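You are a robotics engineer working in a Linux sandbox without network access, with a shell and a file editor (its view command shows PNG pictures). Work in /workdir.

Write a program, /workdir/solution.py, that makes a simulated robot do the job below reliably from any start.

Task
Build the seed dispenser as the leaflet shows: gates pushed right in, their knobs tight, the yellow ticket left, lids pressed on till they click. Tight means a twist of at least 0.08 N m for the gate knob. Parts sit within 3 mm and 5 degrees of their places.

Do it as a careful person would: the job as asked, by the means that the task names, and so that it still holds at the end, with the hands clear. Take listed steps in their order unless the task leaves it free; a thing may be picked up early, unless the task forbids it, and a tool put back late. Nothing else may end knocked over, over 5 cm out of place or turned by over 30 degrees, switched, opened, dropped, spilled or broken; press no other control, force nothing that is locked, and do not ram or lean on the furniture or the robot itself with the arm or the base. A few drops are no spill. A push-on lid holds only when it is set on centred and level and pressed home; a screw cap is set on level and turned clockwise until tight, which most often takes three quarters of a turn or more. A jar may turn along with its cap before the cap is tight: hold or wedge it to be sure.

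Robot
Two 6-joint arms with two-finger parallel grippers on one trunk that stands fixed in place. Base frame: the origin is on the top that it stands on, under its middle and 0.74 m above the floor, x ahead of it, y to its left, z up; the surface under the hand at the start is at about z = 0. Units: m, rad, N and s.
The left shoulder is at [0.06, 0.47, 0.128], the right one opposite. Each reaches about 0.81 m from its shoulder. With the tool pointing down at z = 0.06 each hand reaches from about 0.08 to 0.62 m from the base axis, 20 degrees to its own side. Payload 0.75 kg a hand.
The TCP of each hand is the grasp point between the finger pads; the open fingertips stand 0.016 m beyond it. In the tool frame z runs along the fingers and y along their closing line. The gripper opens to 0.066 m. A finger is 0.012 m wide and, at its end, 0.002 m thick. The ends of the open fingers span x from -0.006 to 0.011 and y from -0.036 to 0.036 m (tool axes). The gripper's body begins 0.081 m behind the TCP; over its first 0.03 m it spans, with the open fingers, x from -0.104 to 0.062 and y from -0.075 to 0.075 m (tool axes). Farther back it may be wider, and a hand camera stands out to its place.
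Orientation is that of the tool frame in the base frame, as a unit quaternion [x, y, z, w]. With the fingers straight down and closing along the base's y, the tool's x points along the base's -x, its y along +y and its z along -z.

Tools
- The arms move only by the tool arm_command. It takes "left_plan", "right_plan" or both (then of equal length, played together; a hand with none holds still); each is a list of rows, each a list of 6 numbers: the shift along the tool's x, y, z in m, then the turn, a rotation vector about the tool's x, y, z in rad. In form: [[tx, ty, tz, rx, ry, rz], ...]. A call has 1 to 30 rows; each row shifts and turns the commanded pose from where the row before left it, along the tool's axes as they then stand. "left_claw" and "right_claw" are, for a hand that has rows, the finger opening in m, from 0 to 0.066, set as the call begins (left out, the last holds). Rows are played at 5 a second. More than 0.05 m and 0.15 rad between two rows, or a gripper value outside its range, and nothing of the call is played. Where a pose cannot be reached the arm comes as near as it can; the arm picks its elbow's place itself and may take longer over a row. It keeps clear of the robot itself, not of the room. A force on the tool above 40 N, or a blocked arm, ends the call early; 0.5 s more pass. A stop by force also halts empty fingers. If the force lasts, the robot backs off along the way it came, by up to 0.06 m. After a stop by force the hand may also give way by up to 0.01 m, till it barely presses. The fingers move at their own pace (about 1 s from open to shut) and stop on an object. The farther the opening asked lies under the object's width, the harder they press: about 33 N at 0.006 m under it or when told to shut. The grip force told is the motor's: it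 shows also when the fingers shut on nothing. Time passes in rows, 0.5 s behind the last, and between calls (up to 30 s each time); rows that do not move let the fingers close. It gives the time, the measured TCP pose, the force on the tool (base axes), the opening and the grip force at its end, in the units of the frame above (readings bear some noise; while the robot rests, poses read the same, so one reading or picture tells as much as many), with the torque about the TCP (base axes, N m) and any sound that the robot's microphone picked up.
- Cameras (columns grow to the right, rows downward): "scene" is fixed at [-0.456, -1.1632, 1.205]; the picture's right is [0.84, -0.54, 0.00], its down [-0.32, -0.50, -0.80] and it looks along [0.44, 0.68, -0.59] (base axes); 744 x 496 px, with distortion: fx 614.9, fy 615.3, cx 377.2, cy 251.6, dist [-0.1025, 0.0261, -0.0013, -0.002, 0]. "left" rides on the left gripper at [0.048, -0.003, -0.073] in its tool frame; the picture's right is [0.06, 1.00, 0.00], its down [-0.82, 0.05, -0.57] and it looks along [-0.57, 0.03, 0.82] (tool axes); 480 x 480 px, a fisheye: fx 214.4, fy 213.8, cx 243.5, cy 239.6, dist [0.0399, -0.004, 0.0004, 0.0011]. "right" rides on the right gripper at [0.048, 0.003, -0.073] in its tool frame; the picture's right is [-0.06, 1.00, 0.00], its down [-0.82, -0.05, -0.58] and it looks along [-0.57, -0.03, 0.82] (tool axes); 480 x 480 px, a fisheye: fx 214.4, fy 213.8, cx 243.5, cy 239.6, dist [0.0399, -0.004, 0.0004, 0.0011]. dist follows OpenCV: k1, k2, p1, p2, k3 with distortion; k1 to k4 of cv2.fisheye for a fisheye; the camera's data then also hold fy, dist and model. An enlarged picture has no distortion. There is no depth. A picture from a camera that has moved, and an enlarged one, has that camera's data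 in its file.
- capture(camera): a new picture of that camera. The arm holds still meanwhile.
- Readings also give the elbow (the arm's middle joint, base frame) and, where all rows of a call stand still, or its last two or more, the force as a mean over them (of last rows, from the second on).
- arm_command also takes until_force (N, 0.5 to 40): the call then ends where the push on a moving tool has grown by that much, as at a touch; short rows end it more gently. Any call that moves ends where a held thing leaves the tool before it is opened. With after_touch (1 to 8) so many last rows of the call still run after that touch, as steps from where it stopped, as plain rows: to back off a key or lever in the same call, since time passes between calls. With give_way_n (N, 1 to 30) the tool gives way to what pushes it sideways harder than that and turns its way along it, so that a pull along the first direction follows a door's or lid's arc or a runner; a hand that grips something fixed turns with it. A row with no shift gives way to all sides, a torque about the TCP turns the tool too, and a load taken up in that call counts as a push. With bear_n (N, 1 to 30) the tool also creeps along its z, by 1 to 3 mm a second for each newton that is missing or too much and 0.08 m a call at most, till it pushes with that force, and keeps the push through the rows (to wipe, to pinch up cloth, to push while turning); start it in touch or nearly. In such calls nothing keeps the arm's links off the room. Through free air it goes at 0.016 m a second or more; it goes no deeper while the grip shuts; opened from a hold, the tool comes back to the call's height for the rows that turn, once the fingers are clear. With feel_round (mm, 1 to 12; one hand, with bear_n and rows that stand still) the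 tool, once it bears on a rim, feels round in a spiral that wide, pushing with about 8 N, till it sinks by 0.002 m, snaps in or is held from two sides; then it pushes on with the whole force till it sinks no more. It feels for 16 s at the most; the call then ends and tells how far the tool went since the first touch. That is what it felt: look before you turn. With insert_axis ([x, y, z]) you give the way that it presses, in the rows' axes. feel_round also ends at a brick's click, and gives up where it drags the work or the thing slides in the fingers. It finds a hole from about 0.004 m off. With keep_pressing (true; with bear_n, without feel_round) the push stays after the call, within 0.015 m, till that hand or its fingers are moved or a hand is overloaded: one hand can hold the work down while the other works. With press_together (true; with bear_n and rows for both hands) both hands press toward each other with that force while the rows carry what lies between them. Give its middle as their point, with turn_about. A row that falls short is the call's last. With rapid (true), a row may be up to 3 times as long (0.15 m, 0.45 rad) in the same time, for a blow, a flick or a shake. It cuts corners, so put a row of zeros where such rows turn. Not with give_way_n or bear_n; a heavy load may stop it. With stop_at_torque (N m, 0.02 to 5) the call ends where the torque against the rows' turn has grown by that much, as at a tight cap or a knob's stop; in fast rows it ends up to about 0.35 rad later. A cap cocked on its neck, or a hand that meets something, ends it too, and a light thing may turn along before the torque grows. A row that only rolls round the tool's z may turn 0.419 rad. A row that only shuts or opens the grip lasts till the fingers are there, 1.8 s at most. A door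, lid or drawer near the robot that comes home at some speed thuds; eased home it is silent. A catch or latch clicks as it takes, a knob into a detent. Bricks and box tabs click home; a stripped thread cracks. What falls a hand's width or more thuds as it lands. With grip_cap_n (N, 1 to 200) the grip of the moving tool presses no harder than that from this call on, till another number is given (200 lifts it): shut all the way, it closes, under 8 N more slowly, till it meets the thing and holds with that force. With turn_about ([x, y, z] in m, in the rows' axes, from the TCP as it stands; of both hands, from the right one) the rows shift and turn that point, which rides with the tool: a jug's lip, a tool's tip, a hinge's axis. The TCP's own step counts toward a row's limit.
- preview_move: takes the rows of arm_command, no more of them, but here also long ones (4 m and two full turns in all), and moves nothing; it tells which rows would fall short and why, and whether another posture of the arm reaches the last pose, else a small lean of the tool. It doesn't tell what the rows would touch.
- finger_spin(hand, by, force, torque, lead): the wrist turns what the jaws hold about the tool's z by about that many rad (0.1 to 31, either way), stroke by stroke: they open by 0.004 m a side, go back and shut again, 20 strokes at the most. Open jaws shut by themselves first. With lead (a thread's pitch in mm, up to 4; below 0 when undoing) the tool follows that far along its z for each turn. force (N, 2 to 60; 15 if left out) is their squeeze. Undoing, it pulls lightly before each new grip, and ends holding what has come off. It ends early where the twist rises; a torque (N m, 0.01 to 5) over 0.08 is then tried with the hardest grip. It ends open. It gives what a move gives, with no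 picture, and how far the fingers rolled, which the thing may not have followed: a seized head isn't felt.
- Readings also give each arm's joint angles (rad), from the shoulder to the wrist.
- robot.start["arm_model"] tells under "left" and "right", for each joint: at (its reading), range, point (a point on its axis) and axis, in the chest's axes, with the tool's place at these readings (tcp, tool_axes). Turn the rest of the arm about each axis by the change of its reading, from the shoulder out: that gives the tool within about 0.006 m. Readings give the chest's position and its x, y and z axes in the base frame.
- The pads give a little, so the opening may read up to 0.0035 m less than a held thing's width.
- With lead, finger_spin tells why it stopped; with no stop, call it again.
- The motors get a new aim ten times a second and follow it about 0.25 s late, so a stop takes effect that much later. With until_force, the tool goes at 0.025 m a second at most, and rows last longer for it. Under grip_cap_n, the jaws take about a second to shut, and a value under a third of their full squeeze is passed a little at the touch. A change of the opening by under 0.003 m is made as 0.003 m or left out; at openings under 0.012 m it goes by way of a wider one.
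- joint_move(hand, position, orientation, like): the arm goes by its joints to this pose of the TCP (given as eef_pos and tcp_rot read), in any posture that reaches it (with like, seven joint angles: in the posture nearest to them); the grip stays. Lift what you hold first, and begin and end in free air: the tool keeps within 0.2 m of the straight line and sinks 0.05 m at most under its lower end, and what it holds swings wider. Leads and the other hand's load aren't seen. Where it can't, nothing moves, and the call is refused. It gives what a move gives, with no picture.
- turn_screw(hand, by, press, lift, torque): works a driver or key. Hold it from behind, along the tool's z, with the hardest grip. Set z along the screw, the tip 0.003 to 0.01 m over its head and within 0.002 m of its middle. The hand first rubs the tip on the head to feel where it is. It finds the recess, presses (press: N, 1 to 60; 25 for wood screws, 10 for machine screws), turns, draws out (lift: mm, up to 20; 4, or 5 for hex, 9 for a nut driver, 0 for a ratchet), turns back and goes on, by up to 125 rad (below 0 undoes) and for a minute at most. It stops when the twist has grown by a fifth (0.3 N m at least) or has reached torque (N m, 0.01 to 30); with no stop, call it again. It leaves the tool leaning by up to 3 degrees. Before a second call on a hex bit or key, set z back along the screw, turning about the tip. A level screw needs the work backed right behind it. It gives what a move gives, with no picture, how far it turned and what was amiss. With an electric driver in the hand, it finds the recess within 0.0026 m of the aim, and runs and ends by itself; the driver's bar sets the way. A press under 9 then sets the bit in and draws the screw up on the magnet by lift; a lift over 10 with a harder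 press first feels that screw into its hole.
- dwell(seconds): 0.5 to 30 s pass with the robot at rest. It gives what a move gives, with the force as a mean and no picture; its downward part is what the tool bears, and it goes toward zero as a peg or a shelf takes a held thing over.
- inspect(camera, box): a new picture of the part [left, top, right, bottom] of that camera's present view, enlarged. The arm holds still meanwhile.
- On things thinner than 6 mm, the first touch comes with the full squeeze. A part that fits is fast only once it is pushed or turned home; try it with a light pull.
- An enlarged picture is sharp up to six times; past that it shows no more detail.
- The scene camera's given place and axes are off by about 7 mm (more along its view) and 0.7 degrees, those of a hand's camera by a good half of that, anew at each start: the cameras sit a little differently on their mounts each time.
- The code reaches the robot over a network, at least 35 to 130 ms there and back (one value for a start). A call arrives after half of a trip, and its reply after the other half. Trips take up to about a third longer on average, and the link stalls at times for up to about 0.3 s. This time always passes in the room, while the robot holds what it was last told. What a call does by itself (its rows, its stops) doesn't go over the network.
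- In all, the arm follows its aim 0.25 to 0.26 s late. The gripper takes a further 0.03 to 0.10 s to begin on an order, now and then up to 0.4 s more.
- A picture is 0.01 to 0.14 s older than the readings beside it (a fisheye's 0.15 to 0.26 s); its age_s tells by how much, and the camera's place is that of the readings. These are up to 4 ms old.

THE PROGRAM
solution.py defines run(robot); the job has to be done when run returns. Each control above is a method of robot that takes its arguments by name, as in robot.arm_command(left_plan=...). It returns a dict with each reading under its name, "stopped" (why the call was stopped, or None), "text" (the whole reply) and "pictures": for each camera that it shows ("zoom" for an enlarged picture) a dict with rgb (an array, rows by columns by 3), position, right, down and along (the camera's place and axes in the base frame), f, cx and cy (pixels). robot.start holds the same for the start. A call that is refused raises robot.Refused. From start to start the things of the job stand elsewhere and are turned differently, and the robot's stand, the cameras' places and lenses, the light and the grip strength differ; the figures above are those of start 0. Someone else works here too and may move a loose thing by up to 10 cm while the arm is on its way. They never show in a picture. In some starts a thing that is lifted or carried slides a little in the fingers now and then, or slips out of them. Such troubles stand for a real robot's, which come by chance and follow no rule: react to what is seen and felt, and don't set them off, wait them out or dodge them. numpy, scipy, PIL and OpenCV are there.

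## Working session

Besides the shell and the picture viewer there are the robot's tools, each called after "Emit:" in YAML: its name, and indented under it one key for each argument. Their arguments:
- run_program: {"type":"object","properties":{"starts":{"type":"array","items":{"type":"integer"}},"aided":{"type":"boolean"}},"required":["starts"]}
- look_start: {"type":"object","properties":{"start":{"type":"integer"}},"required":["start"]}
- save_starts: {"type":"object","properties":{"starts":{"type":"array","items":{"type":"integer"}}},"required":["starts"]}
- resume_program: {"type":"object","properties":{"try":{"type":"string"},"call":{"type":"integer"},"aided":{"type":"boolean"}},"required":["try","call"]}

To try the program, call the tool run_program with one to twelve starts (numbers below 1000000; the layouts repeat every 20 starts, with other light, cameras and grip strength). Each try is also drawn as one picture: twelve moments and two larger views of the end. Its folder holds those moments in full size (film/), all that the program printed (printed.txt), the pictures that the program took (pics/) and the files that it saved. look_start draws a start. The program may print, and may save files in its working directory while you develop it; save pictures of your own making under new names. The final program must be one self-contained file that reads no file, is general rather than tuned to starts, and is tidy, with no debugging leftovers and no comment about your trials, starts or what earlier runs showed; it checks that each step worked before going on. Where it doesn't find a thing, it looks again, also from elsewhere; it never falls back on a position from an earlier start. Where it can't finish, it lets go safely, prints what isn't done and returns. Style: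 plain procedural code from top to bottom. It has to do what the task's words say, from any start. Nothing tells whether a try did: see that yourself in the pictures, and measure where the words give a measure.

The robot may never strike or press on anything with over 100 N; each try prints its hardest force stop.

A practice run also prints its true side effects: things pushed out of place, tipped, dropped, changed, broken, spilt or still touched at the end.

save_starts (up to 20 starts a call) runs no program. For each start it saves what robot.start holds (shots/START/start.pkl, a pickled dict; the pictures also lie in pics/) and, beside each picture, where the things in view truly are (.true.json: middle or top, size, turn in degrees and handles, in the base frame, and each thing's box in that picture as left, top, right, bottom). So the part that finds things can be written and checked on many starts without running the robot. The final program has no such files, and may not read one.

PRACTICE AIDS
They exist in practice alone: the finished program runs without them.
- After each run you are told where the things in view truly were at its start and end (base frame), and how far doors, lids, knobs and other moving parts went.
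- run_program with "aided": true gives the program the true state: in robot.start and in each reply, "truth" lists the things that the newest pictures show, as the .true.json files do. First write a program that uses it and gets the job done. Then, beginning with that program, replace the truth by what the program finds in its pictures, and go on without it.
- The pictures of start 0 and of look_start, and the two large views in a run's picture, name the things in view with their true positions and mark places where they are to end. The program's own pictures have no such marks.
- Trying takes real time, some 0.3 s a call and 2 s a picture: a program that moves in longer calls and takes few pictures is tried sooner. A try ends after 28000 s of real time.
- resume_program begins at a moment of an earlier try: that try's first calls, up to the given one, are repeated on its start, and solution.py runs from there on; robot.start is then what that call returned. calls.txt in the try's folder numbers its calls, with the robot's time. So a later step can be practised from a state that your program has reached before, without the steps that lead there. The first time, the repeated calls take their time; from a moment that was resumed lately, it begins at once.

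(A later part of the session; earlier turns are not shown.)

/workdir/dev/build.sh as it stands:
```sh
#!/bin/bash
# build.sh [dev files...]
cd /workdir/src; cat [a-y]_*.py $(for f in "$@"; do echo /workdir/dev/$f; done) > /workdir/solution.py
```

```bash
cd /workdir && cat src/g_look.py src/h_find.py; dev/build.sh; python dev/unused.py; cp -r src dev/src_048
```

```text
# ---------------------------------------------------------------- looking

GOOD_MATCH = 0.35
SLIPPING = spread((4, 0.2, 4), (1, 6, 1))


def convinces(found):
    """Whether enough of a model's edges were found; of a large model a smaller share will do."""
    return found["count"] >= 20 and found["match"] > min(GOOD_MATCH, 0.22 + 3 / np.sqrt(found["count"]))


def fisheye_pixels(hand, rays):
    lens = state.lens[hand]
    K = np.array([[lens["f"], 0, lens["cx"]], [0, lens["fy"], lens["cy"]], [0, 0, 1]])
    return cv2.fisheye.distortPoints(np.array([rays], float), K, np.array(lens["dist"], float))[0]


def photograph(hand, points, margin=0.06):
    """An enlarged picture that shows these points."""
    let_drift()
    X = carry(inv(where(hand + " camera")), points)
    rays = (X[:, :2] / X[:, 2:].clip(0.02)).clip(-1.9, 1.9)
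    middle = (rays.min(0) + rays.max(0)) / 2
    half = np.maximum((rays.max(0) - rays.min(0)) / 2 + margin, 0.12)
    a, b, c, d = fisheye_pixels(hand, middle + half * [(-1, -1), (1, -1), (-1, 1), (1, 1)])
    window = np.clip([max(a[0], c[0]), max(a[1], b[1]), min(b[0], d[0]), min(c[1], d[1])], [0, 0, 20, 20], [460, 460, 480, 480])
    window[2:] = np.maximum(window[2:], window[:2] + 20)
    view = prepare(state.robot.inspect(camera=hand, box=[int(round(v)) for v in window])["pictures"]["zoom"])
    view["hand"] = hand
    return view


def outline_of(names):
    return np.vstack([carry(where(name), corners_of(MODELS[kind_of(name)])) for name in names])


def in_the_way(eye, model, T, bodies):
    """Those of the bodies that may hide some of a model from the eye."""
    target = carry(T, middle_of(model)) - eye
    distance = np.linalg.norm(target)
    kept = []
    for other, U in bodies:
        centre = carry(U, middle_of(other)) - eye
        along = np.clip(centre @ target / distance ** 2, 0, 1)
        if np.linalg.norm(centre - along * target) < radius_of(other) + along * radius_of(model):
            kept.append((other, U))
    return kept


def bodies_before(view, but):
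    return thing_bodies(but) + state.furniture + arm_bodies(view["hand"])[:2] + arm_bodies(other_hand(view["hand"]))


def blockers_for(view, model, T, but):
    return in_the_way(where(view["hand"] + " camera")[:3, 3], model, T, bodies_before(view, but))


def body_of(names):
    """One model of several things, in the frame of the first."""
    if len(names) == 1:
        return MODELS[kind_of(names[0])]
    back = inv(where(names[0]))
    return merge([(MODELS[kind_of(name)], back @ where(name)) for name in names])


def placed(view):
    return dict(view, eye=where(view["hand"] + " camera"))


def fit_in(view, model, T, cov, blockers, start=None):
    """A fit to one picture, with what the picture alone tells. With a start, it looks no farther than that."""
    if start is None:
        found = fit([placed(view)], model, T, cov, blockers)
    else:
        found = polish([placed(view)], model, start, T, np.linalg.cholesky(cov), blockers)
    information = np.linalg.inv(found["cov"]) - np.linalg.inv(cov)
    return dict(found, information=information, slope=np.linalg.solve(cov, untwist(inv(T) @ found["pose"])))


def accept(view, name, found, floor, centre):
    """Updates the beliefs by a fit, which is trusted to no better than the covariance floor about a point of the model."""
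    change = untwist(inv(where(name)) @ found["pose"])
    about = adjoint(pose(*centre))
    soften = np.linalg.inv(np.eye(6) + found["information"] @ (about @ floor @ about.T + np.diag(0.05 * change) ** 2))
    absorb(relative(name, view["hand"] + " camera")[0], soften @ found["information"],
           soften @ (found["information"] @ change + found["slope"]))


def overlaps(model, T, but):
    """Whether a model at T would stand where a known thing stands."""
    standing = [name for name in state.things if name not in but and state.parent[name] is None]
    points = carry(T, (middle_of(model) + some_points(model) * 3) / 4)
    for other, U in state.furniture + [(MODELS[kind_of(name)], where(name)) for name in standing]:
        local = carry(inv(U), points)
        if ((local > other["low"] - [0, 0, 0.1]) & (local < other["high"] + [0, 0, 0.1])).all(1).mean() > 0.1:
            return True
    return False


def shown_share(eye, model, T, bodies):
    """How much of a model's side that faces the eye is left in sight by the bodies."""
    points = carry(T, some_points(model))
    clear = ~hidden(some_points(model), carry(inv(T), eye), model["opaque"])
    count = clear.sum()
    for other, U in in_the_way(eye, model, T, bodies):
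        clear &= ~hidden(carry(inv(U), points), carry(inv(U), eye), other["opaque"])
    return clear.sum() / max(1, count)


def merit_of(found, view, model):
    """A fit's match, which counts for less where little of the model is in the picture."""
    facing = (~hidden(model["points"], carry(inv(found["pose"]), view["eye"][:3, 3]), model["opaque"])).sum()
    return found["match"] * min(1, found["count"] / max(1, 0.6 * facing))


def support_for(view, name, T):
    """How much of a picture speaks for a part's lying near T. Creases that fall together in it count once."""
    model = MODELS[kind_of(name)]
    blockers = blockers_for(view, model, T, [name])
    seen = gather([placed(view)], model, fit_in(view, model, T, spread(1, 1), blockers, T)["pose"], blockers)[0]
    if not len(seen["uv"]):
        return 0.0
    strength, offset, weight = measure([view], [seen], 6)
    spacing = max(3, 0.002 * view["f"] / np.linalg.norm((placed(view)["eye"] - T)[:3, 3]))
    crowd = (np.linalg.norm(seen["uv"][:, None] - seen["uv"], axis=2) < spacing).sum(1)
    return 2 * ((strength * np.exp(-0.5 * offset ** 2)).max(1) - 0.3 * weight) @ (seen["plain"] / crowd)


def step_for(model):
    return min(0.004, max(0.002, radius_of(model) / 14))


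def guesses(view, model, around, reach, turns, cov, but):
    """Fits of a model that is shifted along the table and turned on it from a pose, the best first."""
    likely = sweep(placed(view), model, [around], reach, turns, step_for(model))
    fits = [fit_in(view, model, T, cov, blockers_for(view, model, T, but))
            for T in islice((T for T in likely if not overlaps(model, T, but)), 6)]
    return sorted(fits, key=lambda found: -merit_of(found, placed(view), model))


def sense(view, names, floor=spread(0.2, 0.2)):
    """Fits things, taken as one body, near where they are believed to be. Tells whether they are there."""
    model, T = body_of(names), where(names[0])
    cov = 1.5 * relative(names[0], view["hand"] + " camera")[1] + spread(0.3, 0.2)
    doubt = np.sqrt(np.trace(T[:2, :3] @ cov[:3, :3] @ T[:2, :3].T))
    if doubt > 0.012 and state.parent[names[0]] is None:
        limit = in_own_axes(T, spread((4, 4, 1000), (90, 90, 3)), middle_of(model))
        narrowed = np.linalg.inv(np.linalg.inv(cov) + np.linalg.inv(limit))
        found = (guesses(view, model, T, min(0.08, 2.5 * doubt), 8, narrowed, names) + [{"count": 0}])[0]
    else:
        found = fit_in(view, model, T, cov, blockers_for(view, model, T, names))
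    if convinces(found):
        accept(view, names[0], found, floor, middle_of(model))
    return convinces(found)


def about_pinch(name, cov):
    """A covariance about the pinch point, in the tool's axes, told in the axes of the held part."""
    A = adjoint(inv(PINCH @ state.value[name]))
    return A @ cov @ A.T


def leeway_of(name):
    """How far a part may have shifted unnoticed: a covariance, and poses into which it may have swung."""
    if state.parent[name] not in HANDS:
        return spread((0.1, 0.1, 4), 0.1) if kind_of(name) == "pane" else spread(3.5, 3), []
    pinch = where(state.parent[name]) @ inv(PINCH)
    return about_pinch(name, SLIPPING), [pinch @ pose(pitch=angle) @ inv(pinch) @ where(name) for angle in (-45, -30, -15, 15, 30, 45)]


def sense_together(views, name):
    """Fits a part to the pictures of both hands at once, which leaves less room for a false fit. If it suits
    them clearly better somewhere within its leeway, it has shifted. Tells whether it was seen."""
    def doubt(view):
        return 1.5 * relative(name, view["hand"] + " camera")[1] + spread(0.3, 0.2)

    def best_near(T, cov):
        T = fit([placed(view) for view in views], model, T, cov, blockers)["pose"]
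        fits = [fit_in(view, model, T, spread(0.6, 0.4), blockers, T) for view in views]
        return {"pose": T, "match": sum(f["match"] * f["count"] for f in fits) / max(20, sum(f["count"] for f in fits))}

    model, cov, seen = body_of(with_contents(name)), min(map(doubt, views), key=np.trace), False
    blockers = [body for view in views for body in blockers_for(view, model, where(name), with_contents(name))]
    leeway, swings = leeway_of(name)
    best, shifted = best_near(where(name), cov), best_near(where(name), cov + leeway)
    if max(best["match"], shifted["match"]) < GOOD_MATCH + 0.05:
        shifted = max([shifted] + [best_near(T, cov + leeway) for T in swings], key=lambda found: found["match"])
    if shifted["match"] > max(GOOD_MATCH, 1.1 * best["match"] + 0.02):
        believe(name, state.parent[name], inv(where(state.parent[name])) @ shifted["pose"], cov + leeway / 9)
        best = shifted
    for view in views if best["match"] > 0.8 * GOOD_MATCH else ():
        found = fit_in(view, model, where(name), doubt(view), blockers, best["pose"])
        if convinces(found):
            accept(view, name, found, spread(0.2, 0.25), middle_of(model))
            seen = True
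    return seen


def calibrate_fingers(hand):
    """Finds where the camera truly sits on the hand, by the fingers that it sees."""
    for opening in (0.066, 0.03):
        set_claw(hand, opening)
        model, name = finger_creases(opening_of(hand)), hand + " fingers"
        view = photograph(hand, carry(where(name), model["points"]))
        for attempt in range(2):
            cov = relative(name, hand + " camera")[1] + spread(0.3, 0.2)
            found = fit_in(view, model, where(name), cov, ())
            if found["match"] > GOOD_MATCH:
                accept(view, name, found, spread(0.15, 0.15), (0, 0, 0))
    set_claw(hand, 0.066)


def viewpoints(hand, target, distance, tilt):
    """Reachable tool poses from which the hand's camera looks at a point past the fingers, the handiest first."""
    obstacles, found = obstacles_for(hand), []
    ahead = np.degrees(np.arctan2(*(target - SHOULDER[hand])[1::-1]))
    for lean in (0, 15, 30, 45, 60, 75):
        for aside in (0, -25, 25, -50, 50, -75, 75):
            T = pointing(*target, ahead + aside, lean) @ pose(-0.045, 0, 0.073 - distance)
            q = joints_to(hand, T)
            if q is not None and q[2] > 0.6 and not is_folded(hand, q) and arm_clearance(hand, q, obstacles) > 0.025:
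                found.append((abs(lean - tilt) + 0.3 * abs(aside), T))
    return [T for _, T in sorted(found, key=lambda f: f[0])]


# ---------------------------------------------------------------- finding the parts

# Where the search for each kind begins, counted from the foot (x, y, yaw), and how far it is likely turned from that.
SEARCH = {"pan": (-0.02, 0.2, 95, 45), "bracket": (-0.22, 0.16, 0, 45), "grid": (0.18, 0.15, 0, 45),
          "block": (0.06, 0.32, 0, 45), "gate": (-0.18, 0, 0, 45), "spout": (-0.05, -0.22, 0, 40),
          "hopper": (0.06, -0.22, 0, 35), "rack": (0.02, -0.36, 0, 40), "lid": (-0.2, -0.15, 0, 45),
          "knob": (-0.2, -0.25, 0, 15)}
# The share of its edges that a part has to show to count as found. Plain shapes fit false places more easily.
LIKENESS = {"foot": 0.44, "block": 0.5, "panel": 0.5, "pan": 0.55, "grid": 0.38, "bracket": 0.41, "spout": 0.44, "gate": 0.5,
            "knob": 0.46, "hopper": 0.38, "rack": 0.35, "pane": 0.5, "ticket": 0.55, "lid": 0.52}
ON_TABLE = spread((30, 30, 0.2), (0.1, 0.1, 15))


def level(T):
    return pose(T[0, 3], T[1, 3], 0, yaw_of(T))


def anchor(view, but=(), most=3):
    """Corrects the arm's errors by the known things that fill most of a picture."""
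    back, shown = inv(where(view["hand"] + " camera")), []
    for name in state.things:
        if state.parent[name] is None and name not in but:
            model = MODELS[kind_of(name)]
            X = carry(back @ where(name), model["points"])
            uv = project(view, X)
            inside = (X[:, 2] > 0.02) & (uv > 0).all(1) & (uv < 480).all(1)
            if inside.mean() > 0.6:
                shown.append((inside.mean() * radius_of(model), name))
    for _, name in sorted(shown, reverse=True)[:most]:
        sense(view, with_contents(name), spread(0.4, 0.3))


def nearer_hand(point):
    return "left" if point[1] > 0.02 else "right"


def look_over(centre, reach, height, attempt=0, hand=None, farthest=0.36):
    """A picture of a square of the table."""
    hand = hand or nearer_hand(centre)
    target = np.array([centre[0], centre[1], 0.3 * height])
    poses = viewpoints(hand, target, min(farthest, 2.2 * reach + 0.7 * height), 10 + 25 * (attempt % 2))
    if not poses:
        park(other_hand(hand))
        poses = viewpoints(hand, target, 0.3, 30)
    if not poses:
        return None
    travel(hand, poses[min(2 * attempt, len(poses) - 1)], claw=None if held_in(hand) else 0.066)
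    return photograph(hand, np.array(slab(centre[0], centre[1], 2 * reach, 2 * reach, 0, 0.3 * height)), 0.0)


def enter(name, T):
    """Adds a thing that stands on the table, and what it holds, to the known things."""
    believe(name, None, level(T), ON_TABLE)
    state.things.append(name)
    for inner, U in CONTENTS.get(name, ()):
        believe(inner, name, U, spread((0.5, 0.5, 0.3), (1.2, 1.2, 0.5)))
        state.things.append(inner)


def search(names, around, turns, attempt=0):
    """Looks for things of one kind near a pose, and tells which of them it didn't find."""
    kind, names, reach = kind_of(names[0]), list(names), 0.12
    model = merge([(MODELS[kind], np.eye(4))] + [(MODELS[kind_of(inner)], U) for inner, U in CONTENTS.get(kind, ())])
    view = look_over(around[:3, 3], reach + 0.5 * radius_of(MODELS[kind]), model["high"][2], attempt)
    if view is None:
        return names
    anchor(view)
    believe("probe", None, around, spread(0.01, 0.01))
    doubt = np.sqrt(np.diag(relative("probe", view["hand"] + " camera")[1]))
    cov = spread((3, 3, 0.7 + doubt[2] / MM), (0.3 + doubt[3] / DEG, 0.3 + doubt[4] / DEG, 3))
    for found in guesses(view, model, around, reach, turns, cov, ()):
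        if not names or found["match"] < LIKENESS[kind] - 0.1 or overlaps(model, found["pose"], ()):
            continue
        close = photograph(view["hand"], carry(found["pose"], corners_of(model)))
        again = fit_in(close, model, found["pose"], cov, blockers_for(close, model, found["pose"], ()))
        if again["match"] > LIKENESS[kind] and again["count"] > 40:
            name = names.pop(0)
            enter(name, again["pose"])
            accept(close, name, again, spread(0.4, 0.3), middle_of(model))
    return names


def outward_from(around):
    """A pose, twice, and then poses all over the table, the nearest first."""
    shifts = sorted(product(np.arange(-4, 5) * 0.13, np.arange(-7, 8) * 0.13), key=np.linalg.norm)
    poses = [pose(*shift) @ around for shift in shifts[1:]]
    return [around, around] + [T for T in poses if 0.02 < T[0, 3] < 0.72 and abs(T[1, 3] - 0.08) < 0.55]


def find(names, around, turns):
    """Searches outward from a pose until these things of one kind are found."""
    for attempt, T in enumerate(outward_from(around)):
        if names:
            names = search(names, T, turns if attempt == 0 else min(90, 2 * turns), attempt if attempt < 2 else 0)
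    if names:
        raise Trouble("can't find the " + kind_of(names[0]))


def find_leaflet():
    """The leaflet's stand behind the parts, which the arms have to keep clear of."""
    around = pose(*where("foot")[:2, 3]) @ pose(0.16, -0.2)
    for T in viewpoints("right", carry(around, (0.06, 0, 0.1)), 0.4, 50)[:12:3]:
        travel("right", T)
        view = photograph("right", carry(around, corners_of(LEAFLET_STAND)))
        for found in guesses(view, LEAFLET_STAND, around, 0.1, 20, spread((4, 4, 3), (0.5, 1, 2)), ())[:1]:
            if convinces(found):
                return state.furniture.append((LEAFLET_STAND, found["pose"]))
    raise Trouble("can't find the leaflet")


def sort_tickets():
    """Tells the tickets apart by their colour: the yellow one goes to the left."""
    def yellowness(name):
        face = np.array([(0, y, z) for y in range(-16, 17, 4) for z in (30, 35, 40)]) * MM
        pixels = project(view, carry(inv(where(view["hand"] + " camera")) @ where(name), face))
        columns, rows = np.rint(pixels).astype(int).clip(0, 479).T
        return np.median(view["tone"][rows, columns] @ [1, 0, -1])

    view = look_over(where("rack")[:3, 3], 0.08, 0.06, 1)
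    if view is None or not sense(view, with_contents("rack")):
        raise Trouble("the tickets don't show", "rack")
    state.tickets = dict(zip((-1, 1), sorted(("ticket 1", "ticket 2"), key=yellowness)))


def survey():
    """Calibrates both hands and finds every part."""
    state.keep_out = [(build_model([box(100, 750, -380, 380, 0, 125), box(270, 750, 380, 620, 0, 125),
                                   box(600, 900, -400, 200, 0, 260)], spacing=500), np.eye(4))]
    for hand in HANDS:
        park(hand)
        calibrate_fingers(hand)
    if "foot" not in state.things:
        find(["foot"], pose(0.4, 0.12), 15)
    for kind, (x, y, yaw, turns) in SEARCH.items():
        if kind == "spout" and state.furniture[-1][0] is not LEAFLET_STAND:
            park("left")
            view = look_over(where("foot")[:3, 3] - [0.05, 0, 0], 0.17, 0.03, hand="right")
            if view is not None:
                anchor(view)
            find_leaflet()
        names = [kind + " 1", kind + " 2"] if kind in ("gate", "spout", "hopper", "lid", "knob") else [kind]
        find([name for name in names if name not in state.things], pose(*where("foot")[:2, 3]) @ pose(x, y, 0, yaw), turns)
    state.keep_out = []
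    sort_tickets()


unused []
```

```bash
cd /workdir && dev/build.sh && python -m py_compile solution.py && wc solution.py && grep -n "DEV\|pickle\|open(" solution.py; awk 'length>140' solution.py | wc -l; df -h /workdir | tail -1
```

```text
  2520  15792 120365 solution.py
0
/dev/vda        252G   30G   52G  37% /
```

Emit:
run_program:
  starts: [104,105,106,107,108,109,110,111,112,113,114,115]

```text
start 104: the program ran to its end; ended at 1904 s after 1404 calls; force stops 0; side effects: none; picture: runs/049_start104/film.png
truly, at the start (base frame, m): dispenser foot middle [0.421, 0.096, 0.018], turned -86.0 degrees; bin bracket middle [0.201, 0.285, 0.024], turned -73.0 degrees; spill pan middle [0.426, 0.278, 0.009], turned -3.0 degrees; spill grid middle [0.611, 0.258, 0.007], turned -102.0 degrees; side panel middle [0.441, 0.438, 0.062], turned -55.0 degrees; spout housing middle [0.372, -0.06, 0.032], turned -86.0 degrees; slide gate middle [0.244, 0.139, 0.014], turned -86.0 degrees; seed hopper middle [0.506, -0.076, 0.058], turned -87.0 degrees; hopper pane middle [0.471, -0.252, 0.037], turned -82.0 degrees; chia price ticket middle [0.393, -0.262, 0.029], turned -82.0 degrees; side panel middle [0.468, 0.399, 0.062], turned -55.0 degrees; spout housing middle [0.361, -0.158, 0.032], turned -87.0 degrees; slide gate middle [0.217, 0.069, 0.014], turned -103.0 degrees; seed hopper middle [0.488, -0.163, 0.058], turned -86.0 degrees; hopper pane middle [0.51, -0.246, 0.037], turned -82.0 degrees; flax price ticket middle [0.432, -0.257, 0.029], turned -82.0 degrees
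truly, at the end (base frame, m): dispenser foot middle [0.421, 0.096, 0.018], turned -86.0 degrees; bin bracket middle [0.421, 0.096, 0.123], turned -86.0 degrees; spill pan middle [0.422, 0.096, 0.021], turned 94.0 degrees; spill grid middle [0.422, 0.095, 0.023], turned -86.0 degrees; side panel middle [0.415, 0.18, 0.068], turned -86.0 degrees; spout housing middle [0.419, 0.051, 0.125], turned -86.0 degrees; slide gate middle [0.397, 0.05, 0.147], turned -86.0 degrees; seed hopper middle [0.412, 0.141, 0.2], turned -86.0 degrees; hopper pane middle [0.395, 0.14, 0.217], turned -86.0 degrees; chia price ticket middle [0.375, 0.138, 0.257], turned -86.0 degrees; side panel middle [0.427, 0.012, 0.068], turned -86.0 degrees; spout housing middle [0.412, 0.141, 0.125], turned -86.0 degrees; slide gate middle [0.39, 0.139, 0.147], turned -86.0 degrees; seed hopper middle [0.42, 0.051, 0.2], turned -85.0 degrees; hopper pane middle [0.403, 0.05, 0.217], turned -85.0 degrees; flax price ticket middle [0.381, 0.048, 0.257], turned -85.0 degrees
Trouble: the pan is not where it was.
19 of 19 parts are mounted.

start 105: the program ran to its end; ended at 1843 s after 1305 calls; force stops 0; side effects: none; picture: runs/049_start105/film.png
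truly, at the start (base frame, m): dispenser foot middle [0.421, 0.096, 0.018], turned -93.0 degrees; bin bracket middle [0.251, 0.342, 0.024], turned -92.0 degrees; spill pan middle [0.408, 0.277, 0.009], turned -2.0 degrees; spill grid middle [0.586, 0.233, 0.007], turned -107.0 degrees; side panel middle [0.522, 0.418, 0.062], turned -94.0 degrees; spout housing middle [0.365, -0.07, 0.032], turned -73.0 degrees; slide gate middle [0.241, 0.158, 0.014], turned -69.0 degrees; seed hopper middle [0.49, -0.063, 0.058], turned -89.0 degrees; hopper pane middle [0.472, -0.247, 0.037], turned -95.0 degrees; chia price ticket middle [0.393, -0.239, 0.029], turned -95.0 degrees; side panel middle [0.518, 0.37, 0.062], turned -94.0 degrees; spout housing middle [0.382, -0.154, 0.032], turned -93.0 degrees; slide gate middle [0.281, 0.079, 0.014], turned -93.0 degrees; seed hopper middle [0.483, -0.158, 0.058], turned -88.0 degrees; hopper pane middle [0.511, -0.251, 0.037], turned -95.0 degrees; flax price ticket middle [0.433, -0.243, 0.029], turned -95.0 degrees
truly, at the end (base frame, m): dispenser foot middle [0.421, 0.096, 0.018], turned -93.0 degrees; bin bracket middle [0.421, 0.096, 0.123], turned -93.0 degrees; spill pan middle [0.421, 0.095, 0.021], turned 87.0 degrees; spill grid middle [0.422, 0.095, 0.023], turned -93.0 degrees; side panel middle [0.425, 0.18, 0.068], turned -93.0 degrees; spout housing middle [0.414, 0.051, 0.125], turned -93.0 degrees; slide gate middle [0.396, 0.141, 0.147], turned -92.0 degrees; seed hopper middle [0.414, 0.051, 0.2], turned -92.0 degrees; hopper pane middle [0.397, 0.051, 0.217], turned -92.0 degrees; chia price ticket middle [0.381, 0.142, 0.257], turned -92.0 degrees; side panel middle [0.417, 0.012, 0.068], turned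 -93.0 degrees; spout housing middle [0.418, 0.141, 0.125], turned -92.0 degrees; slide gate middle [0.392, 0.052, 0.147], turned -93.0 degrees; seed hopper middle [0.419, 0.141, 0.2], turned -92.0 degrees; hopper pane middle [0.402, 0.141, 0.217], turned -92.0 degrees; flax price ticket middle [0.377, 0.052, 0.257], turned -92.0 degrees
19 of 19 parts are mounted.

start 106: the program ran to its end; ended at 1822 s after 1308 calls; force stops 0; side effects: none; picture: runs/049_start106/film.png
truly, at the start (base frame, m): dispenser foot middle [0.408, 0.106, 0.018], turned -90.0 degrees; bin bracket middle [0.214, 0.308, 0.024], turned -79.0 degrees; spill pan middle [0.374, 0.296, 0.009], turned -2.0 degrees; spill grid middle [0.565, 0.258, 0.007], turned -87.0 degrees; side panel middle [0.427, 0.453, 0.062], turned -85.0 degrees; spout housing middle [0.364, -0.074, 0.032], turned -89.0 degrees; slide gate middle [0.261, 0.144, 0.014], turned -94.0 degrees; seed hopper middle [0.489, -0.064, 0.058], turned -81.0 degrees; hopper pane middle [0.478, -0.273, 0.037], turned -86.0 degrees; chia price ticket middle [0.4, -0.278, 0.029], turned -86.0 degrees; side panel middle [0.432, 0.405, 0.062], turned -85.0 degrees; spout housing middle [0.355, -0.173, 0.032], turned -75.0 degrees; slide gate middle [0.268, 0.07, 0.014], turned -85.0 degrees; seed hopper middle [0.462, -0.166, 0.058], turned -72.0 degrees; hopper pane middle [0.518, -0.271, 0.037], turned -86.0 degrees; flax price ticket middle [0.44, -0.276, 0.029], turned -86.0 degrees
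truly, at the end (base frame, m): dispenser foot middle [0.408, 0.106, 0.018], turned -90.0 degrees; bin bracket middle [0.408, 0.106, 0.123], turned -90.0 degrees; spill pan middle [0.409, 0.106, 0.021], turned 90.0 degrees; spill grid middle [0.409, 0.105, 0.023], turned -90.0 degrees; side panel middle [0.409, 0.19, 0.068], turned -90.0 degrees; spout housing middle [0.404, 0.151, 0.125], turned -91.0 degrees; slide gate middle [0.382, 0.151, 0.147], turned -92.0 degrees; seed hopper middle [0.403, 0.061, 0.2], turned -92.0 degrees; hopper pane middle [0.386, 0.062, 0.217], turned -92.0 degrees; chia price ticket middle [0.367, 0.151, 0.257], turned -91.0 degrees; side panel middle [0.408, 0.022, 0.068], turned -90.0 degrees; spout housing middle [0.403, 0.061, 0.125], turned -91.0 degrees; slide gate middle [0.381, 0.062, 0.147], turned -92.0 degrees; seed hopper middle [0.404, 0.151, 0.2], turned -91.0 degrees; hopper pane middle [0.387, 0.151, 0.217], turned -91.0 degrees; flax price ticket middle [0.365, 0.062, 0.257], turned -92.0 degrees
Trouble: the hopper is not where it was.
Trouble: the right arm can't reach where it has to.
19 of 19 parts are mounted.

start 107: the program ran to its end; ended at 1713 s after 1269 calls; force stops 0; side effects: none; picture: runs/049_start107/film.png
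truly, at the start (base frame, m): dispenser foot middle [0.416, 0.114, 0.018], turned -93.0 degrees; bin bracket middle [0.248, 0.326, 0.024], turned -82.0 degrees; spill pan middle [0.415, 0.282, 0.009], turned 0.0 degrees; spill grid middle [0.611, 0.245, 0.007], turned -84.0 degrees; side panel middle [0.496, 0.422, 0.062], turned -93.0 degrees; spout housing middle [0.374, -0.059, 0.032], turned -113.0 degrees; slide gate middle [0.233, 0.16, 0.014], turned -95.0 degrees; seed hopper middle [0.502, -0.045, 0.058], turned -83.0 degrees; hopper pane middle [0.514, -0.279, 0.037], turned -82.0 degrees; chia price ticket middle [0.436, -0.29, 0.029], turned -82.0 degrees; side panel middle [0.493, 0.374, 0.062], turned -93.0 degrees; spout housing middle [0.358, -0.176, 0.032], turned -94.0 degrees; slide gate middle [0.227, 0.085, 0.014], turned -79.0 degrees; seed hopper middle [0.499, -0.143, 0.058], turned -108.0 degrees; hopper pane middle [0.554, -0.273, 0.037], turned -82.0 degrees; flax price ticket middle [0.476, -0.285, 0.029], turned -82.0 degrees
truly, at the end (base frame, m): dispenser foot middle [0.416, 0.114, 0.018], turned -93.0 degrees; bin bracket middle [0.415, 0.114, 0.123], turned -92.0 degrees; spill pan middle [0.416, 0.113, 0.021], turned 87.0 degrees; spill grid middle [0.416, 0.113, 0.023], turned -93.0 degrees; side panel middle [0.419, 0.198, 0.068], turned -93.0 degrees; spout housing middle [0.408, 0.069, 0.125], turned -93.0 degrees; slide gate middle [0.386, 0.07, 0.147], turned -93.0 degrees; seed hopper middle [0.409, 0.069, 0.2], turned -92.0 degrees; hopper pane middle [0.391, 0.069, 0.217], turned -92.0 degrees; chia price ticket middle [0.376, 0.16, 0.257], turned -92.0 degrees; side panel middle [0.412, 0.03, 0.068], turned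 -93.0 degrees; spout housing middle [0.413, 0.159, 0.125], turned -92.0 degrees; slide gate middle [0.39, 0.16, 0.147], turned -92.0 degrees; seed hopper middle [0.413, 0.159, 0.2], turned -92.0 degrees; hopper pane middle [0.396, 0.159, 0.217], turned -92.0 degrees; flax price ticket middle [0.371, 0.07, 0.257], turned -92.0 degrees
19 of 19 parts are mounted.

start 108: the program ran to its end; ended at 1785 s after 1275 calls; force stops 0; side effects: none; picture: runs/049_start108/film.png
truly, at the start (base frame, m): dispenser foot middle [0.422, 0.113, 0.018], turned -89.0 degrees; bin bracket middle [0.238, 0.296, 0.024], turned -71.0 degrees; spill pan middle [0.426, 0.298, 0.009], turned -2.0 degrees; spill grid middle [0.601, 0.259, 0.007], turned -107.0 degrees; side panel middle [0.424, 0.463, 0.062], turned -91.0 degrees; spout housing middle [0.366, -0.041, 0.032], turned -86.0 degrees; slide gate middle [0.235, 0.147, 0.014], turned -90.0 degrees; seed hopper middle [0.463, -0.062, 0.058], turned -90.0 degrees; hopper pane middle [0.479, -0.27, 0.037], turned -73.0 degrees; chia price ticket middle [0.404, -0.292, 0.029], turned -73.0 degrees; side panel middle [0.423, 0.415, 0.062], turned -91.0 degrees; spout housing middle [0.369, -0.129, 0.032], turned -84.0 degrees; slide gate middle [0.249, 0.069, 0.014], turned -93.0 degrees; seed hopper middle [0.47, -0.142, 0.058], turned -83.0 degrees; hopper pane middle [0.518, -0.258, 0.037], turned -73.0 degrees; flax price ticket middle [0.442, -0.281, 0.029], turned -73.0 degrees
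truly, at the end (base frame, m): dispenser foot middle [0.422, 0.113, 0.018], turned -89.0 degrees; bin bracket middle [0.422, 0.113, 0.123], turned -89.0 degrees; spill pan middle [0.422, 0.112, 0.021], turned 91.0 degrees; spill grid middle [0.421, 0.113, 0.023], turned -89.0 degrees; side panel middle [0.421, 0.197, 0.068], turned -89.0 degrees; spout housing middle [0.418, 0.068, 0.125], turned -90.0 degrees; slide gate middle [0.393, 0.158, 0.147], turned -90.0 degrees; seed hopper middle [0.418, 0.068, 0.2], turned -89.0 degrees; hopper pane middle [0.399, 0.157, 0.217], turned -90.0 degrees; chia price ticket middle [0.38, 0.157, 0.257], turned -90.0 degrees; side panel middle [0.423, 0.029, 0.068], turned -89.0 degrees; spout housing middle [0.416, 0.158, 0.125], turned -90.0 degrees; slide gate middle [0.395, 0.068, 0.147], turned -90.0 degrees; seed hopper middle [0.416, 0.158, 0.2], turned -90.0 degrees; hopper pane middle [0.401, 0.068, 0.217], turned -89.0 degrees; flax price ticket middle [0.38, 0.067, 0.257], turned -89.0 degrees
19 of 19 parts are mounted.

start 109: the program ran to its end; ended at 1779 s after 1337 calls; force stops 0; side effects: none; picture: runs/049_start109/film.png
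truly, at the start (base frame, m): dispenser foot middle [0.413, 0.157, 0.018], turned -92.0 degrees; bin bracket middle [0.259, 0.369, 0.024], turned -82.0 degrees; spill pan middle [0.412, 0.335, 0.009], turned -3.0 degrees; spill grid middle [0.623, 0.306, 0.007], turned -73.0 degrees; side panel middle [0.433, 0.514, 0.062], turned -92.0 degrees; spout housing middle [0.36, -0.014, 0.032], turned -90.0 degrees; slide gate middle [0.24, 0.193, 0.014], turned -91.0 degrees; seed hopper middle [0.483, -0.022, 0.058], turned -91.0 degrees; hopper pane middle [0.462, -0.212, 0.037], turned -66.0 degrees; chia price ticket middle [0.39, -0.245, 0.029], turned -66.0 degrees; side panel middle [0.431, 0.466, 0.062], turned -92.0 degrees; spout housing middle [0.354, -0.095, 0.032], turned -99.0 degrees; slide gate middle [0.24, 0.104, 0.014], turned -94.0 degrees; seed hopper middle [0.464, -0.097, 0.058], turned -90.0 degrees; hopper pane middle [0.498, -0.196, 0.037], turned -66.0 degrees; flax price ticket middle [0.426, -0.228, 0.029], turned -66.0 degrees
truly, at the end (base frame, m): dispenser foot middle [0.413, 0.157, 0.018], turned -92.0 degrees; bin bracket middle [0.414, 0.156, 0.123], turned -92.0 degrees; spill pan middle [0.413, 0.156, 0.021], turned 88.0 degrees; spill grid middle [0.414, 0.156, 0.023], turned -92.0 degrees; side panel middle [0.416, 0.241, 0.068], turned -92.0 degrees; spout housing middle [0.407, 0.112, 0.125], turned -93.0 degrees; slide gate middle [0.385, 0.113, 0.147], turned -92.0 degrees; seed hopper middle [0.41, 0.201, 0.2], turned -93.0 degrees; hopper pane middle [0.393, 0.203, 0.217], turned -93.0 degrees; chia price ticket middle [0.371, 0.203, 0.257], turned -93.0 degrees; side panel middle [0.41, 0.073, 0.068], turned -92.0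 degrees; spout housing middle [0.41, 0.201, 0.125], turned -92.0 degrees; slide gate middle [0.388, 0.203, 0.147], turned -93.0 degrees; seed hopper middle [0.407, 0.112, 0.2], turned -93.0 degrees; hopper pane middle [0.39, 0.112, 0.217], turned -93.0 degrees; flax price ticket middle [0.369, 0.114, 0.257], turned -93.0 degrees
Trouble: the pan is not where it was.
Trouble: the bracket jams.
Trouble: the ticket is stuck on its way in.
19 of 19 parts are mounted.

start 110: the program ran to its end; ended at 2020 s after 1350 calls; force stops 0; side effects: none; picture: runs/049_start110/film.png
truly, at the start (base frame, m): dispenser foot middle [0.368, 0.16, 0.018], turned -87.0 degrees; bin bracket middle [0.212, 0.401, 0.024], turned -98.0 degrees; spill pan middle [0.361, 0.344, 0.009], turned -3.0 degrees; spill grid middle [0.502, 0.356, 0.007], turned -94.0 degrees; side panel middle [0.465, 0.513, 0.062], turned -84.0 degrees; spout housing middle [0.306, -0.014, 0.032], turned -78.0 degrees; slide gate middle [0.19, 0.222, 0.014], turned -60.0 degrees; seed hopper middle [0.422, 0.01, 0.058], turned -87.0 degrees; hopper pane middle [0.369, -0.194, 0.037], turned -98.0 degrees; chia price ticket middle [0.291, -0.183, 0.029], turned -98.0 degrees; side panel middle [0.47, 0.465, 0.062], turned -84.0 degrees; spout housing middle [0.309, -0.094, 0.032], turned -90.0 degrees; slide gate middle [0.191, 0.123, 0.014], turned -90.0 degrees; seed hopper middle [0.427, -0.087, 0.058], turned -80.0 degrees; hopper pane middle [0.409, -0.199, 0.037], turned -98.0 degrees; flax price ticket middle [0.331, -0.189, 0.029], turned -98.0 degrees
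truly, at the end (base frame, m): dispenser foot middle [0.368, 0.16, 0.018], turned -87.0 degrees; bin bracket middle [0.368, 0.16, 0.123], turned -87.0 degrees; spill pan middle [0.369, 0.159, 0.021], turned -87.0 degrees; spill grid middle [0.369, 0.159, 0.023], turned -87.0 degrees; side panel middle [0.365, 0.244, 0.068], turned -87.0 degrees; spout housing middle [0.366, 0.115, 0.125], turned -87.0 degrees; slide gate middle [0.344, 0.113, 0.147], turned -87.0 degrees; seed hopper middle [0.366, 0.115, 0.2], turned -87.0 degrees; hopper pane middle [0.344, 0.204, 0.217], turned -88.0 degrees; chia price ticket middle [0.324, 0.202, 0.257], turned -88.0 degrees; side panel middle [0.372, 0.076, 0.068], turned -87.0 degrees; spout housing middle [0.361, 0.205, 0.125], turned -88.0 degrees; slide gate middle [0.339, 0.203, 0.147], turned -87.0 degrees; seed hopper middle [0.362, 0.204, 0.2], turned -88.0 degrees; hopper pane middle [0.349, 0.114, 0.217], turned -87.0 degrees; flax price ticket middle [0.33, 0.112, 0.257], turned -87.0 degrees
Trouble: the left arm was stopped: stopped in row 5 (left hand): the held thing left the tool; the commanded pose is now the measured one.
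Trouble: the bracket is not where it was.
Trouble: the left arm was stopped: stopped in row 7 (left hand): the held thing left the tool; the commanded pose is now the measured one.
Trouble: the left arm was stopped: stopped in row 7 (left hand): the held thing left the tool; the commanded pose is now the measured one.
Trouble: the ticket is not in its place.
19 of 19 parts are mounted.

start 111: the program ran to its end; ended at 1711 s after 1259 calls; force stops 0; side effects: none; picture: runs/049_start111/film.png
truly, at the start (base frame, m): dispenser foot middle [0.368, 0.146, 0.018], turned -94.0 degrees; bin bracket middle [0.224, 0.373, 0.024], turned -93.0 degrees; spill pan middle [0.373, 0.348, 0.009], turned -4.0 degrees; spill grid middle [0.574, 0.272, 0.007], turned -83.0 degrees; side panel middle [0.406, 0.505, 0.062], turned -53.0 degrees; spout housing middle [0.314, -0.009, 0.032], turned -100.0 degrees; slide gate middle [0.216, 0.175, 0.014], turned -86.0 degrees; seed hopper middle [0.427, -0.016, 0.058], turned -82.0 degrees; hopper pane middle [0.402, -0.202, 0.037], turned -65.0 degrees; chia price ticket middle [0.331, -0.236, 0.029], turned -65.0 degrees; side panel middle [0.435, 0.467, 0.062], turned -53.0 degrees; spout housing middle [0.308, -0.087, 0.032], turned -91.0 degrees; slide gate middle [0.217, 0.098, 0.014], turned -100.0 degrees; seed hopper middle [0.42, -0.097, 0.058], turned -91.0 degrees; hopper pane middle [0.438, -0.185, 0.037], turned -65.0 degrees; flax price ticket middle [0.367, -0.219, 0.029], turned -65.0 degrees
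truly, at the end (base frame, m): dispenser foot middle [0.368, 0.146, 0.018], turned -94.0 degrees; bin bracket middle [0.368, 0.146, 0.123], turned -94.0 degrees; spill pan middle [0.369, 0.145, 0.021], turned -94.0 degrees; spill grid middle [0.37, 0.145, 0.023], turned -94.0 degrees; side panel middle [0.375, 0.23, 0.068], turned -94.0 degrees; spout housing middle [0.36, 0.102, 0.125], turned -94.0 degrees; slide gate middle [0.337, 0.103, 0.147], turned -94.0 degrees; seed hopper middle [0.359, 0.102, 0.2], turned -94.0 degrees; hopper pane middle [0.342, 0.104, 0.217], turned -94.0 degrees; chia price ticket middle [0.329, 0.193, 0.257], turned -94.0 degrees; side panel middle [0.362, 0.062, 0.068], turned -94.0 degrees; spout housing middle [0.367, 0.191, 0.125], turned -94.0 degrees; slide gate middle [0.345, 0.193, 0.147], turned -95.0 degrees; seed hopper middle [0.367, 0.191, 0.2], turned -94.0 degrees; hopper pane middle [0.35, 0.192, 0.217], turned -94.0 degrees; flax price ticket middle [0.322, 0.106, 0.257], turned -94.0 degrees
Trouble: the pan is not where it was.
Trouble: the left arm was stopped: stopped in row 6 (left hand): the held thing left the tool; the commanded pose is now the measured one.
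19 of 19 parts are mounted.

start 112: the program ran to its end; ended at 1648 s after 1189 calls; force stops 0; side effects: none; picture: runs/049_start112/film.png
truly, at the start (base frame, m): dispenser foot middle [0.409, 0.139, 0.018], turned -94.0 degrees; bin bracket middle [0.224, 0.367, 0.024], turned -104.0 degrees; spill pan middle [0.419, 0.362, 0.009], turned -8.0 degrees; spill grid middle [0.651, 0.27, 0.007], turned -66.0 degrees; side panel middle [0.5, 0.516, 0.062], turned -75.0 degrees; spout housing middle [0.368, -0.015, 0.032], turned -79.0 degrees; slide gate middle [0.26, 0.189, 0.014], turned -116.0 degrees; seed hopper middle [0.478, -0.014, 0.058], turned -84.0 degrees; hopper pane middle [0.453, -0.213, 0.037], turned -65.0 degrees; chia price ticket middle [0.381, -0.245, 0.029], turned -65.0 degrees; side panel middle [0.512, 0.47, 0.062], turned -75.0 degrees; spout housing middle [0.363, -0.113, 0.032], turned -89.0 degrees; slide gate middle [0.247, 0.104, 0.014], turned -96.0 degrees; seed hopper middle [0.458, -0.097, 0.058], turned -94.0 degrees; hopper pane middle [0.489, -0.196, 0.037], turned -65.0 degrees; flax price ticket middle [0.418, -0.229, 0.029], turned -65.0 degrees
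truly, at the end (base frame, m): dispenser foot middle [0.409, 0.139, 0.018], turned -94.0 degrees; bin bracket middle [0.408, 0.14, 0.123], turned -94.0 degrees; spill pan middle [0.409, 0.139, 0.021], turned -94.0 degrees; spill grid middle [0.409, 0.138, 0.023], turned -94.0 degrees; side panel middle [0.415, 0.223, 0.068], turned -94.0 degrees; spout housing middle [0.4, 0.095, 0.125], turned -94.0 degrees; slide gate middle [0.385, 0.187, 0.147], turned -95.0 degrees; seed hopper middle [0.4, 0.096, 0.2], turned -94.0 degrees; hopper pane middle [0.383, 0.097, 0.217], turned -94.0 degrees; chia price ticket middle [0.368, 0.187, 0.257], turned -94.0 degrees; side panel middle [0.403, 0.056, 0.068], turned -94.0 degrees; spout housing middle [0.407, 0.185, 0.125], turned -94.0 degrees; slide gate middle [0.378, 0.097, 0.147], turned -94.0 degrees; seed hopper middle [0.407, 0.185, 0.2], turned -94.0 degrees; hopper pane middle [0.39, 0.186, 0.217], turned 86.0 degrees; flax price ticket middle [0.362, 0.099, 0.257], turned -94.0 degrees
19 of 19 parts are mounted.

start 113: the program ran to its end; ended at 1751 s after 1288 calls; force stops 0; side effects: none; picture: runs/049_start113/film.png
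truly, at the start (base frame, m): dispenser foot middle [0.431, 0.146, 0.018], turned -89.0 degrees; bin bracket middle [0.229, 0.335, 0.024], turned -96.0 degrees; spill pan middle [0.376, 0.337, 0.009], turned 4.0 degrees; spill grid middle [0.599, 0.327, 0.007], turned -90.0 degrees; side panel middle [0.42, 0.52, 0.062], turned -99.0 degrees; spout housing middle [0.353, -0.023, 0.032], turned -93.0 degrees; slide gate middle [0.261, 0.175, 0.014], turned -96.0 degrees; seed hopper middle [0.456, -0.013, 0.058], turned -94.0 degrees; hopper pane middle [0.434, -0.228, 0.037], turned -85.0 degrees; chia price ticket middle [0.355, -0.235, 0.029], turned -85.0 degrees; side panel middle [0.413, 0.473, 0.062], turned -99.0 degrees; spout housing middle [0.376, -0.107, 0.032], turned -97.0 degrees; slide gate middle [0.221, 0.108, 0.014], turned -95.0 degrees; seed hopper middle [0.486, -0.136, 0.058], turned -89.0 degrees; hopper pane middle [0.474, -0.224, 0.037], turned -85.0 degrees; flax price ticket middle [0.395, -0.232, 0.029], turned -85.0 degrees
truly, at the end (base frame, m): dispenser foot middle [0.431, 0.146, 0.018], turned -89.0 degrees; bin bracket middle [0.43, 0.146, 0.123], turned -89.0 degrees; spill pan middle [0.431, 0.145, 0.021], turned 91.0 degrees; spill grid middle [0.432, 0.144, 0.023], turned -89.0 degrees; side panel middle [0.429, 0.23, 0.068], turned -89.0 degrees; spout housing middle [0.426, 0.101, 0.125], turned -89.0 degrees; slide gate middle [0.404, 0.101, 0.147], turned -90.0 degrees; seed hopper middle [0.426, 0.101, 0.2], turned -89.0 degrees; hopper pane middle [0.408, 0.19, 0.217], turned -88.0 degrees; chia price ticket middle [0.388, 0.189, 0.257], turned -88.0 degrees; side panel middle [0.433, 0.062, 0.068], turned -89.0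 degrees; spout housing middle [0.424, 0.19, 0.125], turned -89.0 degrees; slide gate middle [0.402, 0.19, 0.147], turned -89.0 degrees; seed hopper middle [0.425, 0.19, 0.2], turned -88.0 degrees; hopper pane middle [0.409, 0.101, 0.217], turned -89.0 degrees; flax price ticket middle [0.388, 0.101, 0.257], turned -89.0 degrees
19 of 19 parts are mounted.

start 114: the program ran to its end; ended at 1639 s after 1189 calls; force stops 0; side effects: none; picture: runs/049_start114/film.png
truly, at the start (base frame, m): dispenser foot middle [0.374, 0.146, 0.018], turned -87.0 degrees; bin bracket middle [0.084, 0.224, 0.024], turned -83.0 degrees; spill pan middle [0.33, 0.349, 0.009], turned 2.0 degrees; spill grid middle [0.56, 0.286, 0.007], turned -111.0 degrees; side panel middle [0.393, 0.522, 0.062], turned -74.0 degrees; spout housing middle [0.324, -0.021, 0.032], turned -95.0 degrees; slide gate middle [0.223, 0.179, 0.014], turned -77.0 degrees; seed hopper middle [0.433, -0.011, 0.058], turned -91.0 degrees; hopper pane middle [0.396, -0.201, 0.037], turned -93.0 degrees; chia price ticket middle [0.318, -0.197, 0.029], turned -93.0 degrees; side panel middle [0.406, 0.475, 0.062], turned -74.0 degrees; spout housing middle [0.306, -0.106, 0.032], turned -95.0 degrees; slide gate middle [0.226, 0.084, 0.014], turned -93.0 degrees; seed hopper middle [0.413, -0.106, 0.058], turned -99.0 degrees; hopper pane middle [0.436, -0.203, 0.037], turned -93.0 degrees; flax price ticket middle [0.357, -0.199, 0.029], turned -93.0 degrees
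truly, at the end (base frame, m): dispenser foot middle [0.374, 0.146, 0.018], turned -87.0 degrees; bin bracket middle [0.374, 0.146, 0.123], turned -87.0 degrees; spill pan middle [0.374, 0.146, 0.021], turned -87.0 degrees; spill grid middle [0.374, 0.145, 0.023], turned -87.0 degrees; side panel middle [0.37, 0.23, 0.068], turned -87.0 degrees; spout housing middle [0.372, 0.101, 0.125], turned -87.0 degrees; slide gate middle [0.345, 0.19, 0.147], turned -87.0 degrees; seed hopper middle [0.372, 0.101, 0.2], turned -87.0 degrees; hopper pane middle [0.355, 0.1, 0.217], turned -87.0 degrees; chia price ticket middle [0.328, 0.189, 0.257], turned -87.0 degrees; side panel middle [0.378, 0.062, 0.068], turned -87.0 degrees; spout housing middle [0.367, 0.191, 0.125], turned -87.0 degrees; slide gate middle [0.35, 0.1, 0.147], turned -87.0 degrees; seed hopper middle [0.367, 0.191, 0.2], turned -87.0 degrees; hopper pane middle [0.35, 0.19, 0.217], turned -87.0 degrees; flax price ticket middle [0.334, 0.1, 0.257], turned -87.0 degrees
19 of 19 parts are mounted.

start 115: the program ran to its end; ended at 2092 s after 1529 calls; force stops 0; side effects: none; picture: runs/049_start115/film.png
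truly, at the start (base frame, m): dispenser foot middle [0.415, 0.091, 0.018], turned -90.0 degrees; bin bracket middle [0.22, 0.281, 0.024], turned -57.0 degrees; spill pan middle [0.416, 0.282, 0.009], turned 5.0 degrees; spill grid middle [0.588, 0.242, 0.007], turned -117.0 degrees; side panel middle [0.435, 0.455, 0.062], turned -95.0 degrees; spout housing middle [0.36, -0.06, 0.032], turned -90.0 degrees; slide gate middle [0.24, 0.131, 0.014], turned -100.0 degrees; seed hopper middle [0.461, -0.068, 0.058], turned -75.0 degrees; hopper pane middle [0.476, -0.29, 0.037], turned -113.0 degrees; chia price ticket middle [0.404, -0.259, 0.029], turned -113.0 degrees; side panel middle [0.431, 0.407, 0.062], turned -95.0 degrees; spout housing middle [0.349, -0.171, 0.032], turned -87.0 degrees; slide gate middle [0.251, 0.059, 0.014], turned -92.0 degrees; seed hopper middle [0.473, -0.162, 0.058], turned -101.0 degrees; hopper pane middle [0.513, -0.306, 0.037], turned -113.0 degrees; flax price ticket middle [0.441, -0.275, 0.029], turned -113.0 degrees
truly, at the end (base frame, m): dispenser foot middle [0.415, 0.091, 0.018], turned -90.0 degrees; bin bracket middle [0.415, 0.092, 0.123], turned -90.0 degrees; spill pan middle [0.415, 0.091, 0.021], turned 90.0 degrees; spill grid middle [0.416, 0.09, 0.023], turned -90.0 degrees; side panel middle [0.415, 0.175, 0.068], turned -90.0 degrees; spout housing middle [0.41, 0.047, 0.125], turned -90.0 degrees; slide gate middle [0.388, 0.137, 0.147], turned -91.0 degrees; seed hopper middle [0.41, 0.137, 0.2], turned -91.0 degrees; hopper pane middle [0.393, 0.046, 0.217], turned -91.0 degrees; chia price ticket middle [0.372, 0.137, 0.257], turned -91.0 degrees; side panel middle [0.414, 0.007, 0.068], turned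 -90.0 degrees; spout housing middle [0.41, 0.137, 0.125], turned -91.0 degrees; slide gate middle [0.388, 0.047, 0.147], turned -90.0 degrees; seed hopper middle [0.41, 0.047, 0.2], turned -91.0 degrees; hopper pane middle [0.393, 0.137, 0.217], turned -91.0 degrees; flax price ticket middle [0.372, 0.047, 0.257], turned -91.0 degrees
Trouble: the left arm was stopped: stopped in row 7 (left hand): the held thing left the tool; the commanded pose is now the measured one.
Trouble: the panel is not where it was.
Trouble: the panel is not where it was.
Trouble: the panel is not where it was.
Trouble: the panel won't go in.
Trouble: the right arm was stopped: stopped in row 7 (right hand): the held thing left the tool; the commanded pose is now the measured one.
19 of 19 parts are mounted.
```

```bash
cd /workdir && cmp solution.py runs/049_start104/solution.py && echo "solution.py is the one that ran"; ls runs/049_start104 runs/049_start104/film; ls runs/049_start104/pics | tail -4; tail -3 runs/049_start104/calls.txt; for s in $(seq 104 115); do echo "== $s"; cat runs/049_start$s/printed.txt | cut -c1-160; done
```

```text
solution.py is the one that ran
runs/049_start104:
calls.txt
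film
film.png
pics
printed.txt
solution.py

runs/049_start104/film:
00_0s.png
01_54s.png
02_107s.png
03_169s.png
04_273s.png
05_436s.png
06_665s.png
07_829s.png
08_1027s.png
09_1270s.png
10_1562s.png
11_1904s.png
995_zoom.json
995_zoom.png
996_zoom.json
996_zoom.png
1402 1897.6 s arm_command
1403 1897.6 s inspect
1404 1904.4 s arm_command
== 104
Trouble: the pan is not where it was.
19 of 19 parts are mounted.
== 105
19 of 19 parts are mounted.
== 106
Trouble: the hopper is not where it was.
Trouble: the right arm can't reach where it has to.
19 of 19 parts are mounted.
== 107
19 of 19 parts are mounted.
== 108
19 of 19 parts are mounted.
== 109
Trouble: the pan is not where it was.
Trouble: the bracket jams.
Trouble: the ticket is stuck on its way in.
19 of 19 parts are mounted.
== 110
Trouble: the left arm was stopped: stopped in row 5 (left hand): the held thing left the tool; the commanded pose is now the measured one.
Trouble: the bracket is not where it was.
Trouble: the left arm was stopped: stopped in row 7 (left hand): the held thing left the tool; the commanded pose is now the measured one.
Trouble: the left arm was stopped: stopped in row 7 (left hand): the held thing left the tool; the commanded pose is now the measured one.
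Trouble: the ticket is not in its place.
19 of 19 parts are mounted.
== 111
Trouble: the pan is not where it was.
Trouble: the left arm was stopped: stopped in row 6 (left hand): the held thing left the tool; the commanded pose is now the measured one.
19 of 19 parts are mounted.
== 112
19 of 19 parts are mounted.
== 113
19 of 19 parts are mounted.
== 114
19 of 19 parts are mounted.
== 115
Trouble: the left arm was stopped: stopped in row 7 (left hand): the held thing left the tool; the commanded pose is now the measured one.
Trouble: the panel is not where it was.
Trouble: the panel is not where it was.
Trouble: the panel is not where it was.
Trouble: the panel won't go in.
Trouble: the right arm was stopped: stopped in row 7 (right hand): the held thing left the tool; the commanded pose is now the measured one.
19 of 19 parts are mounted.
```

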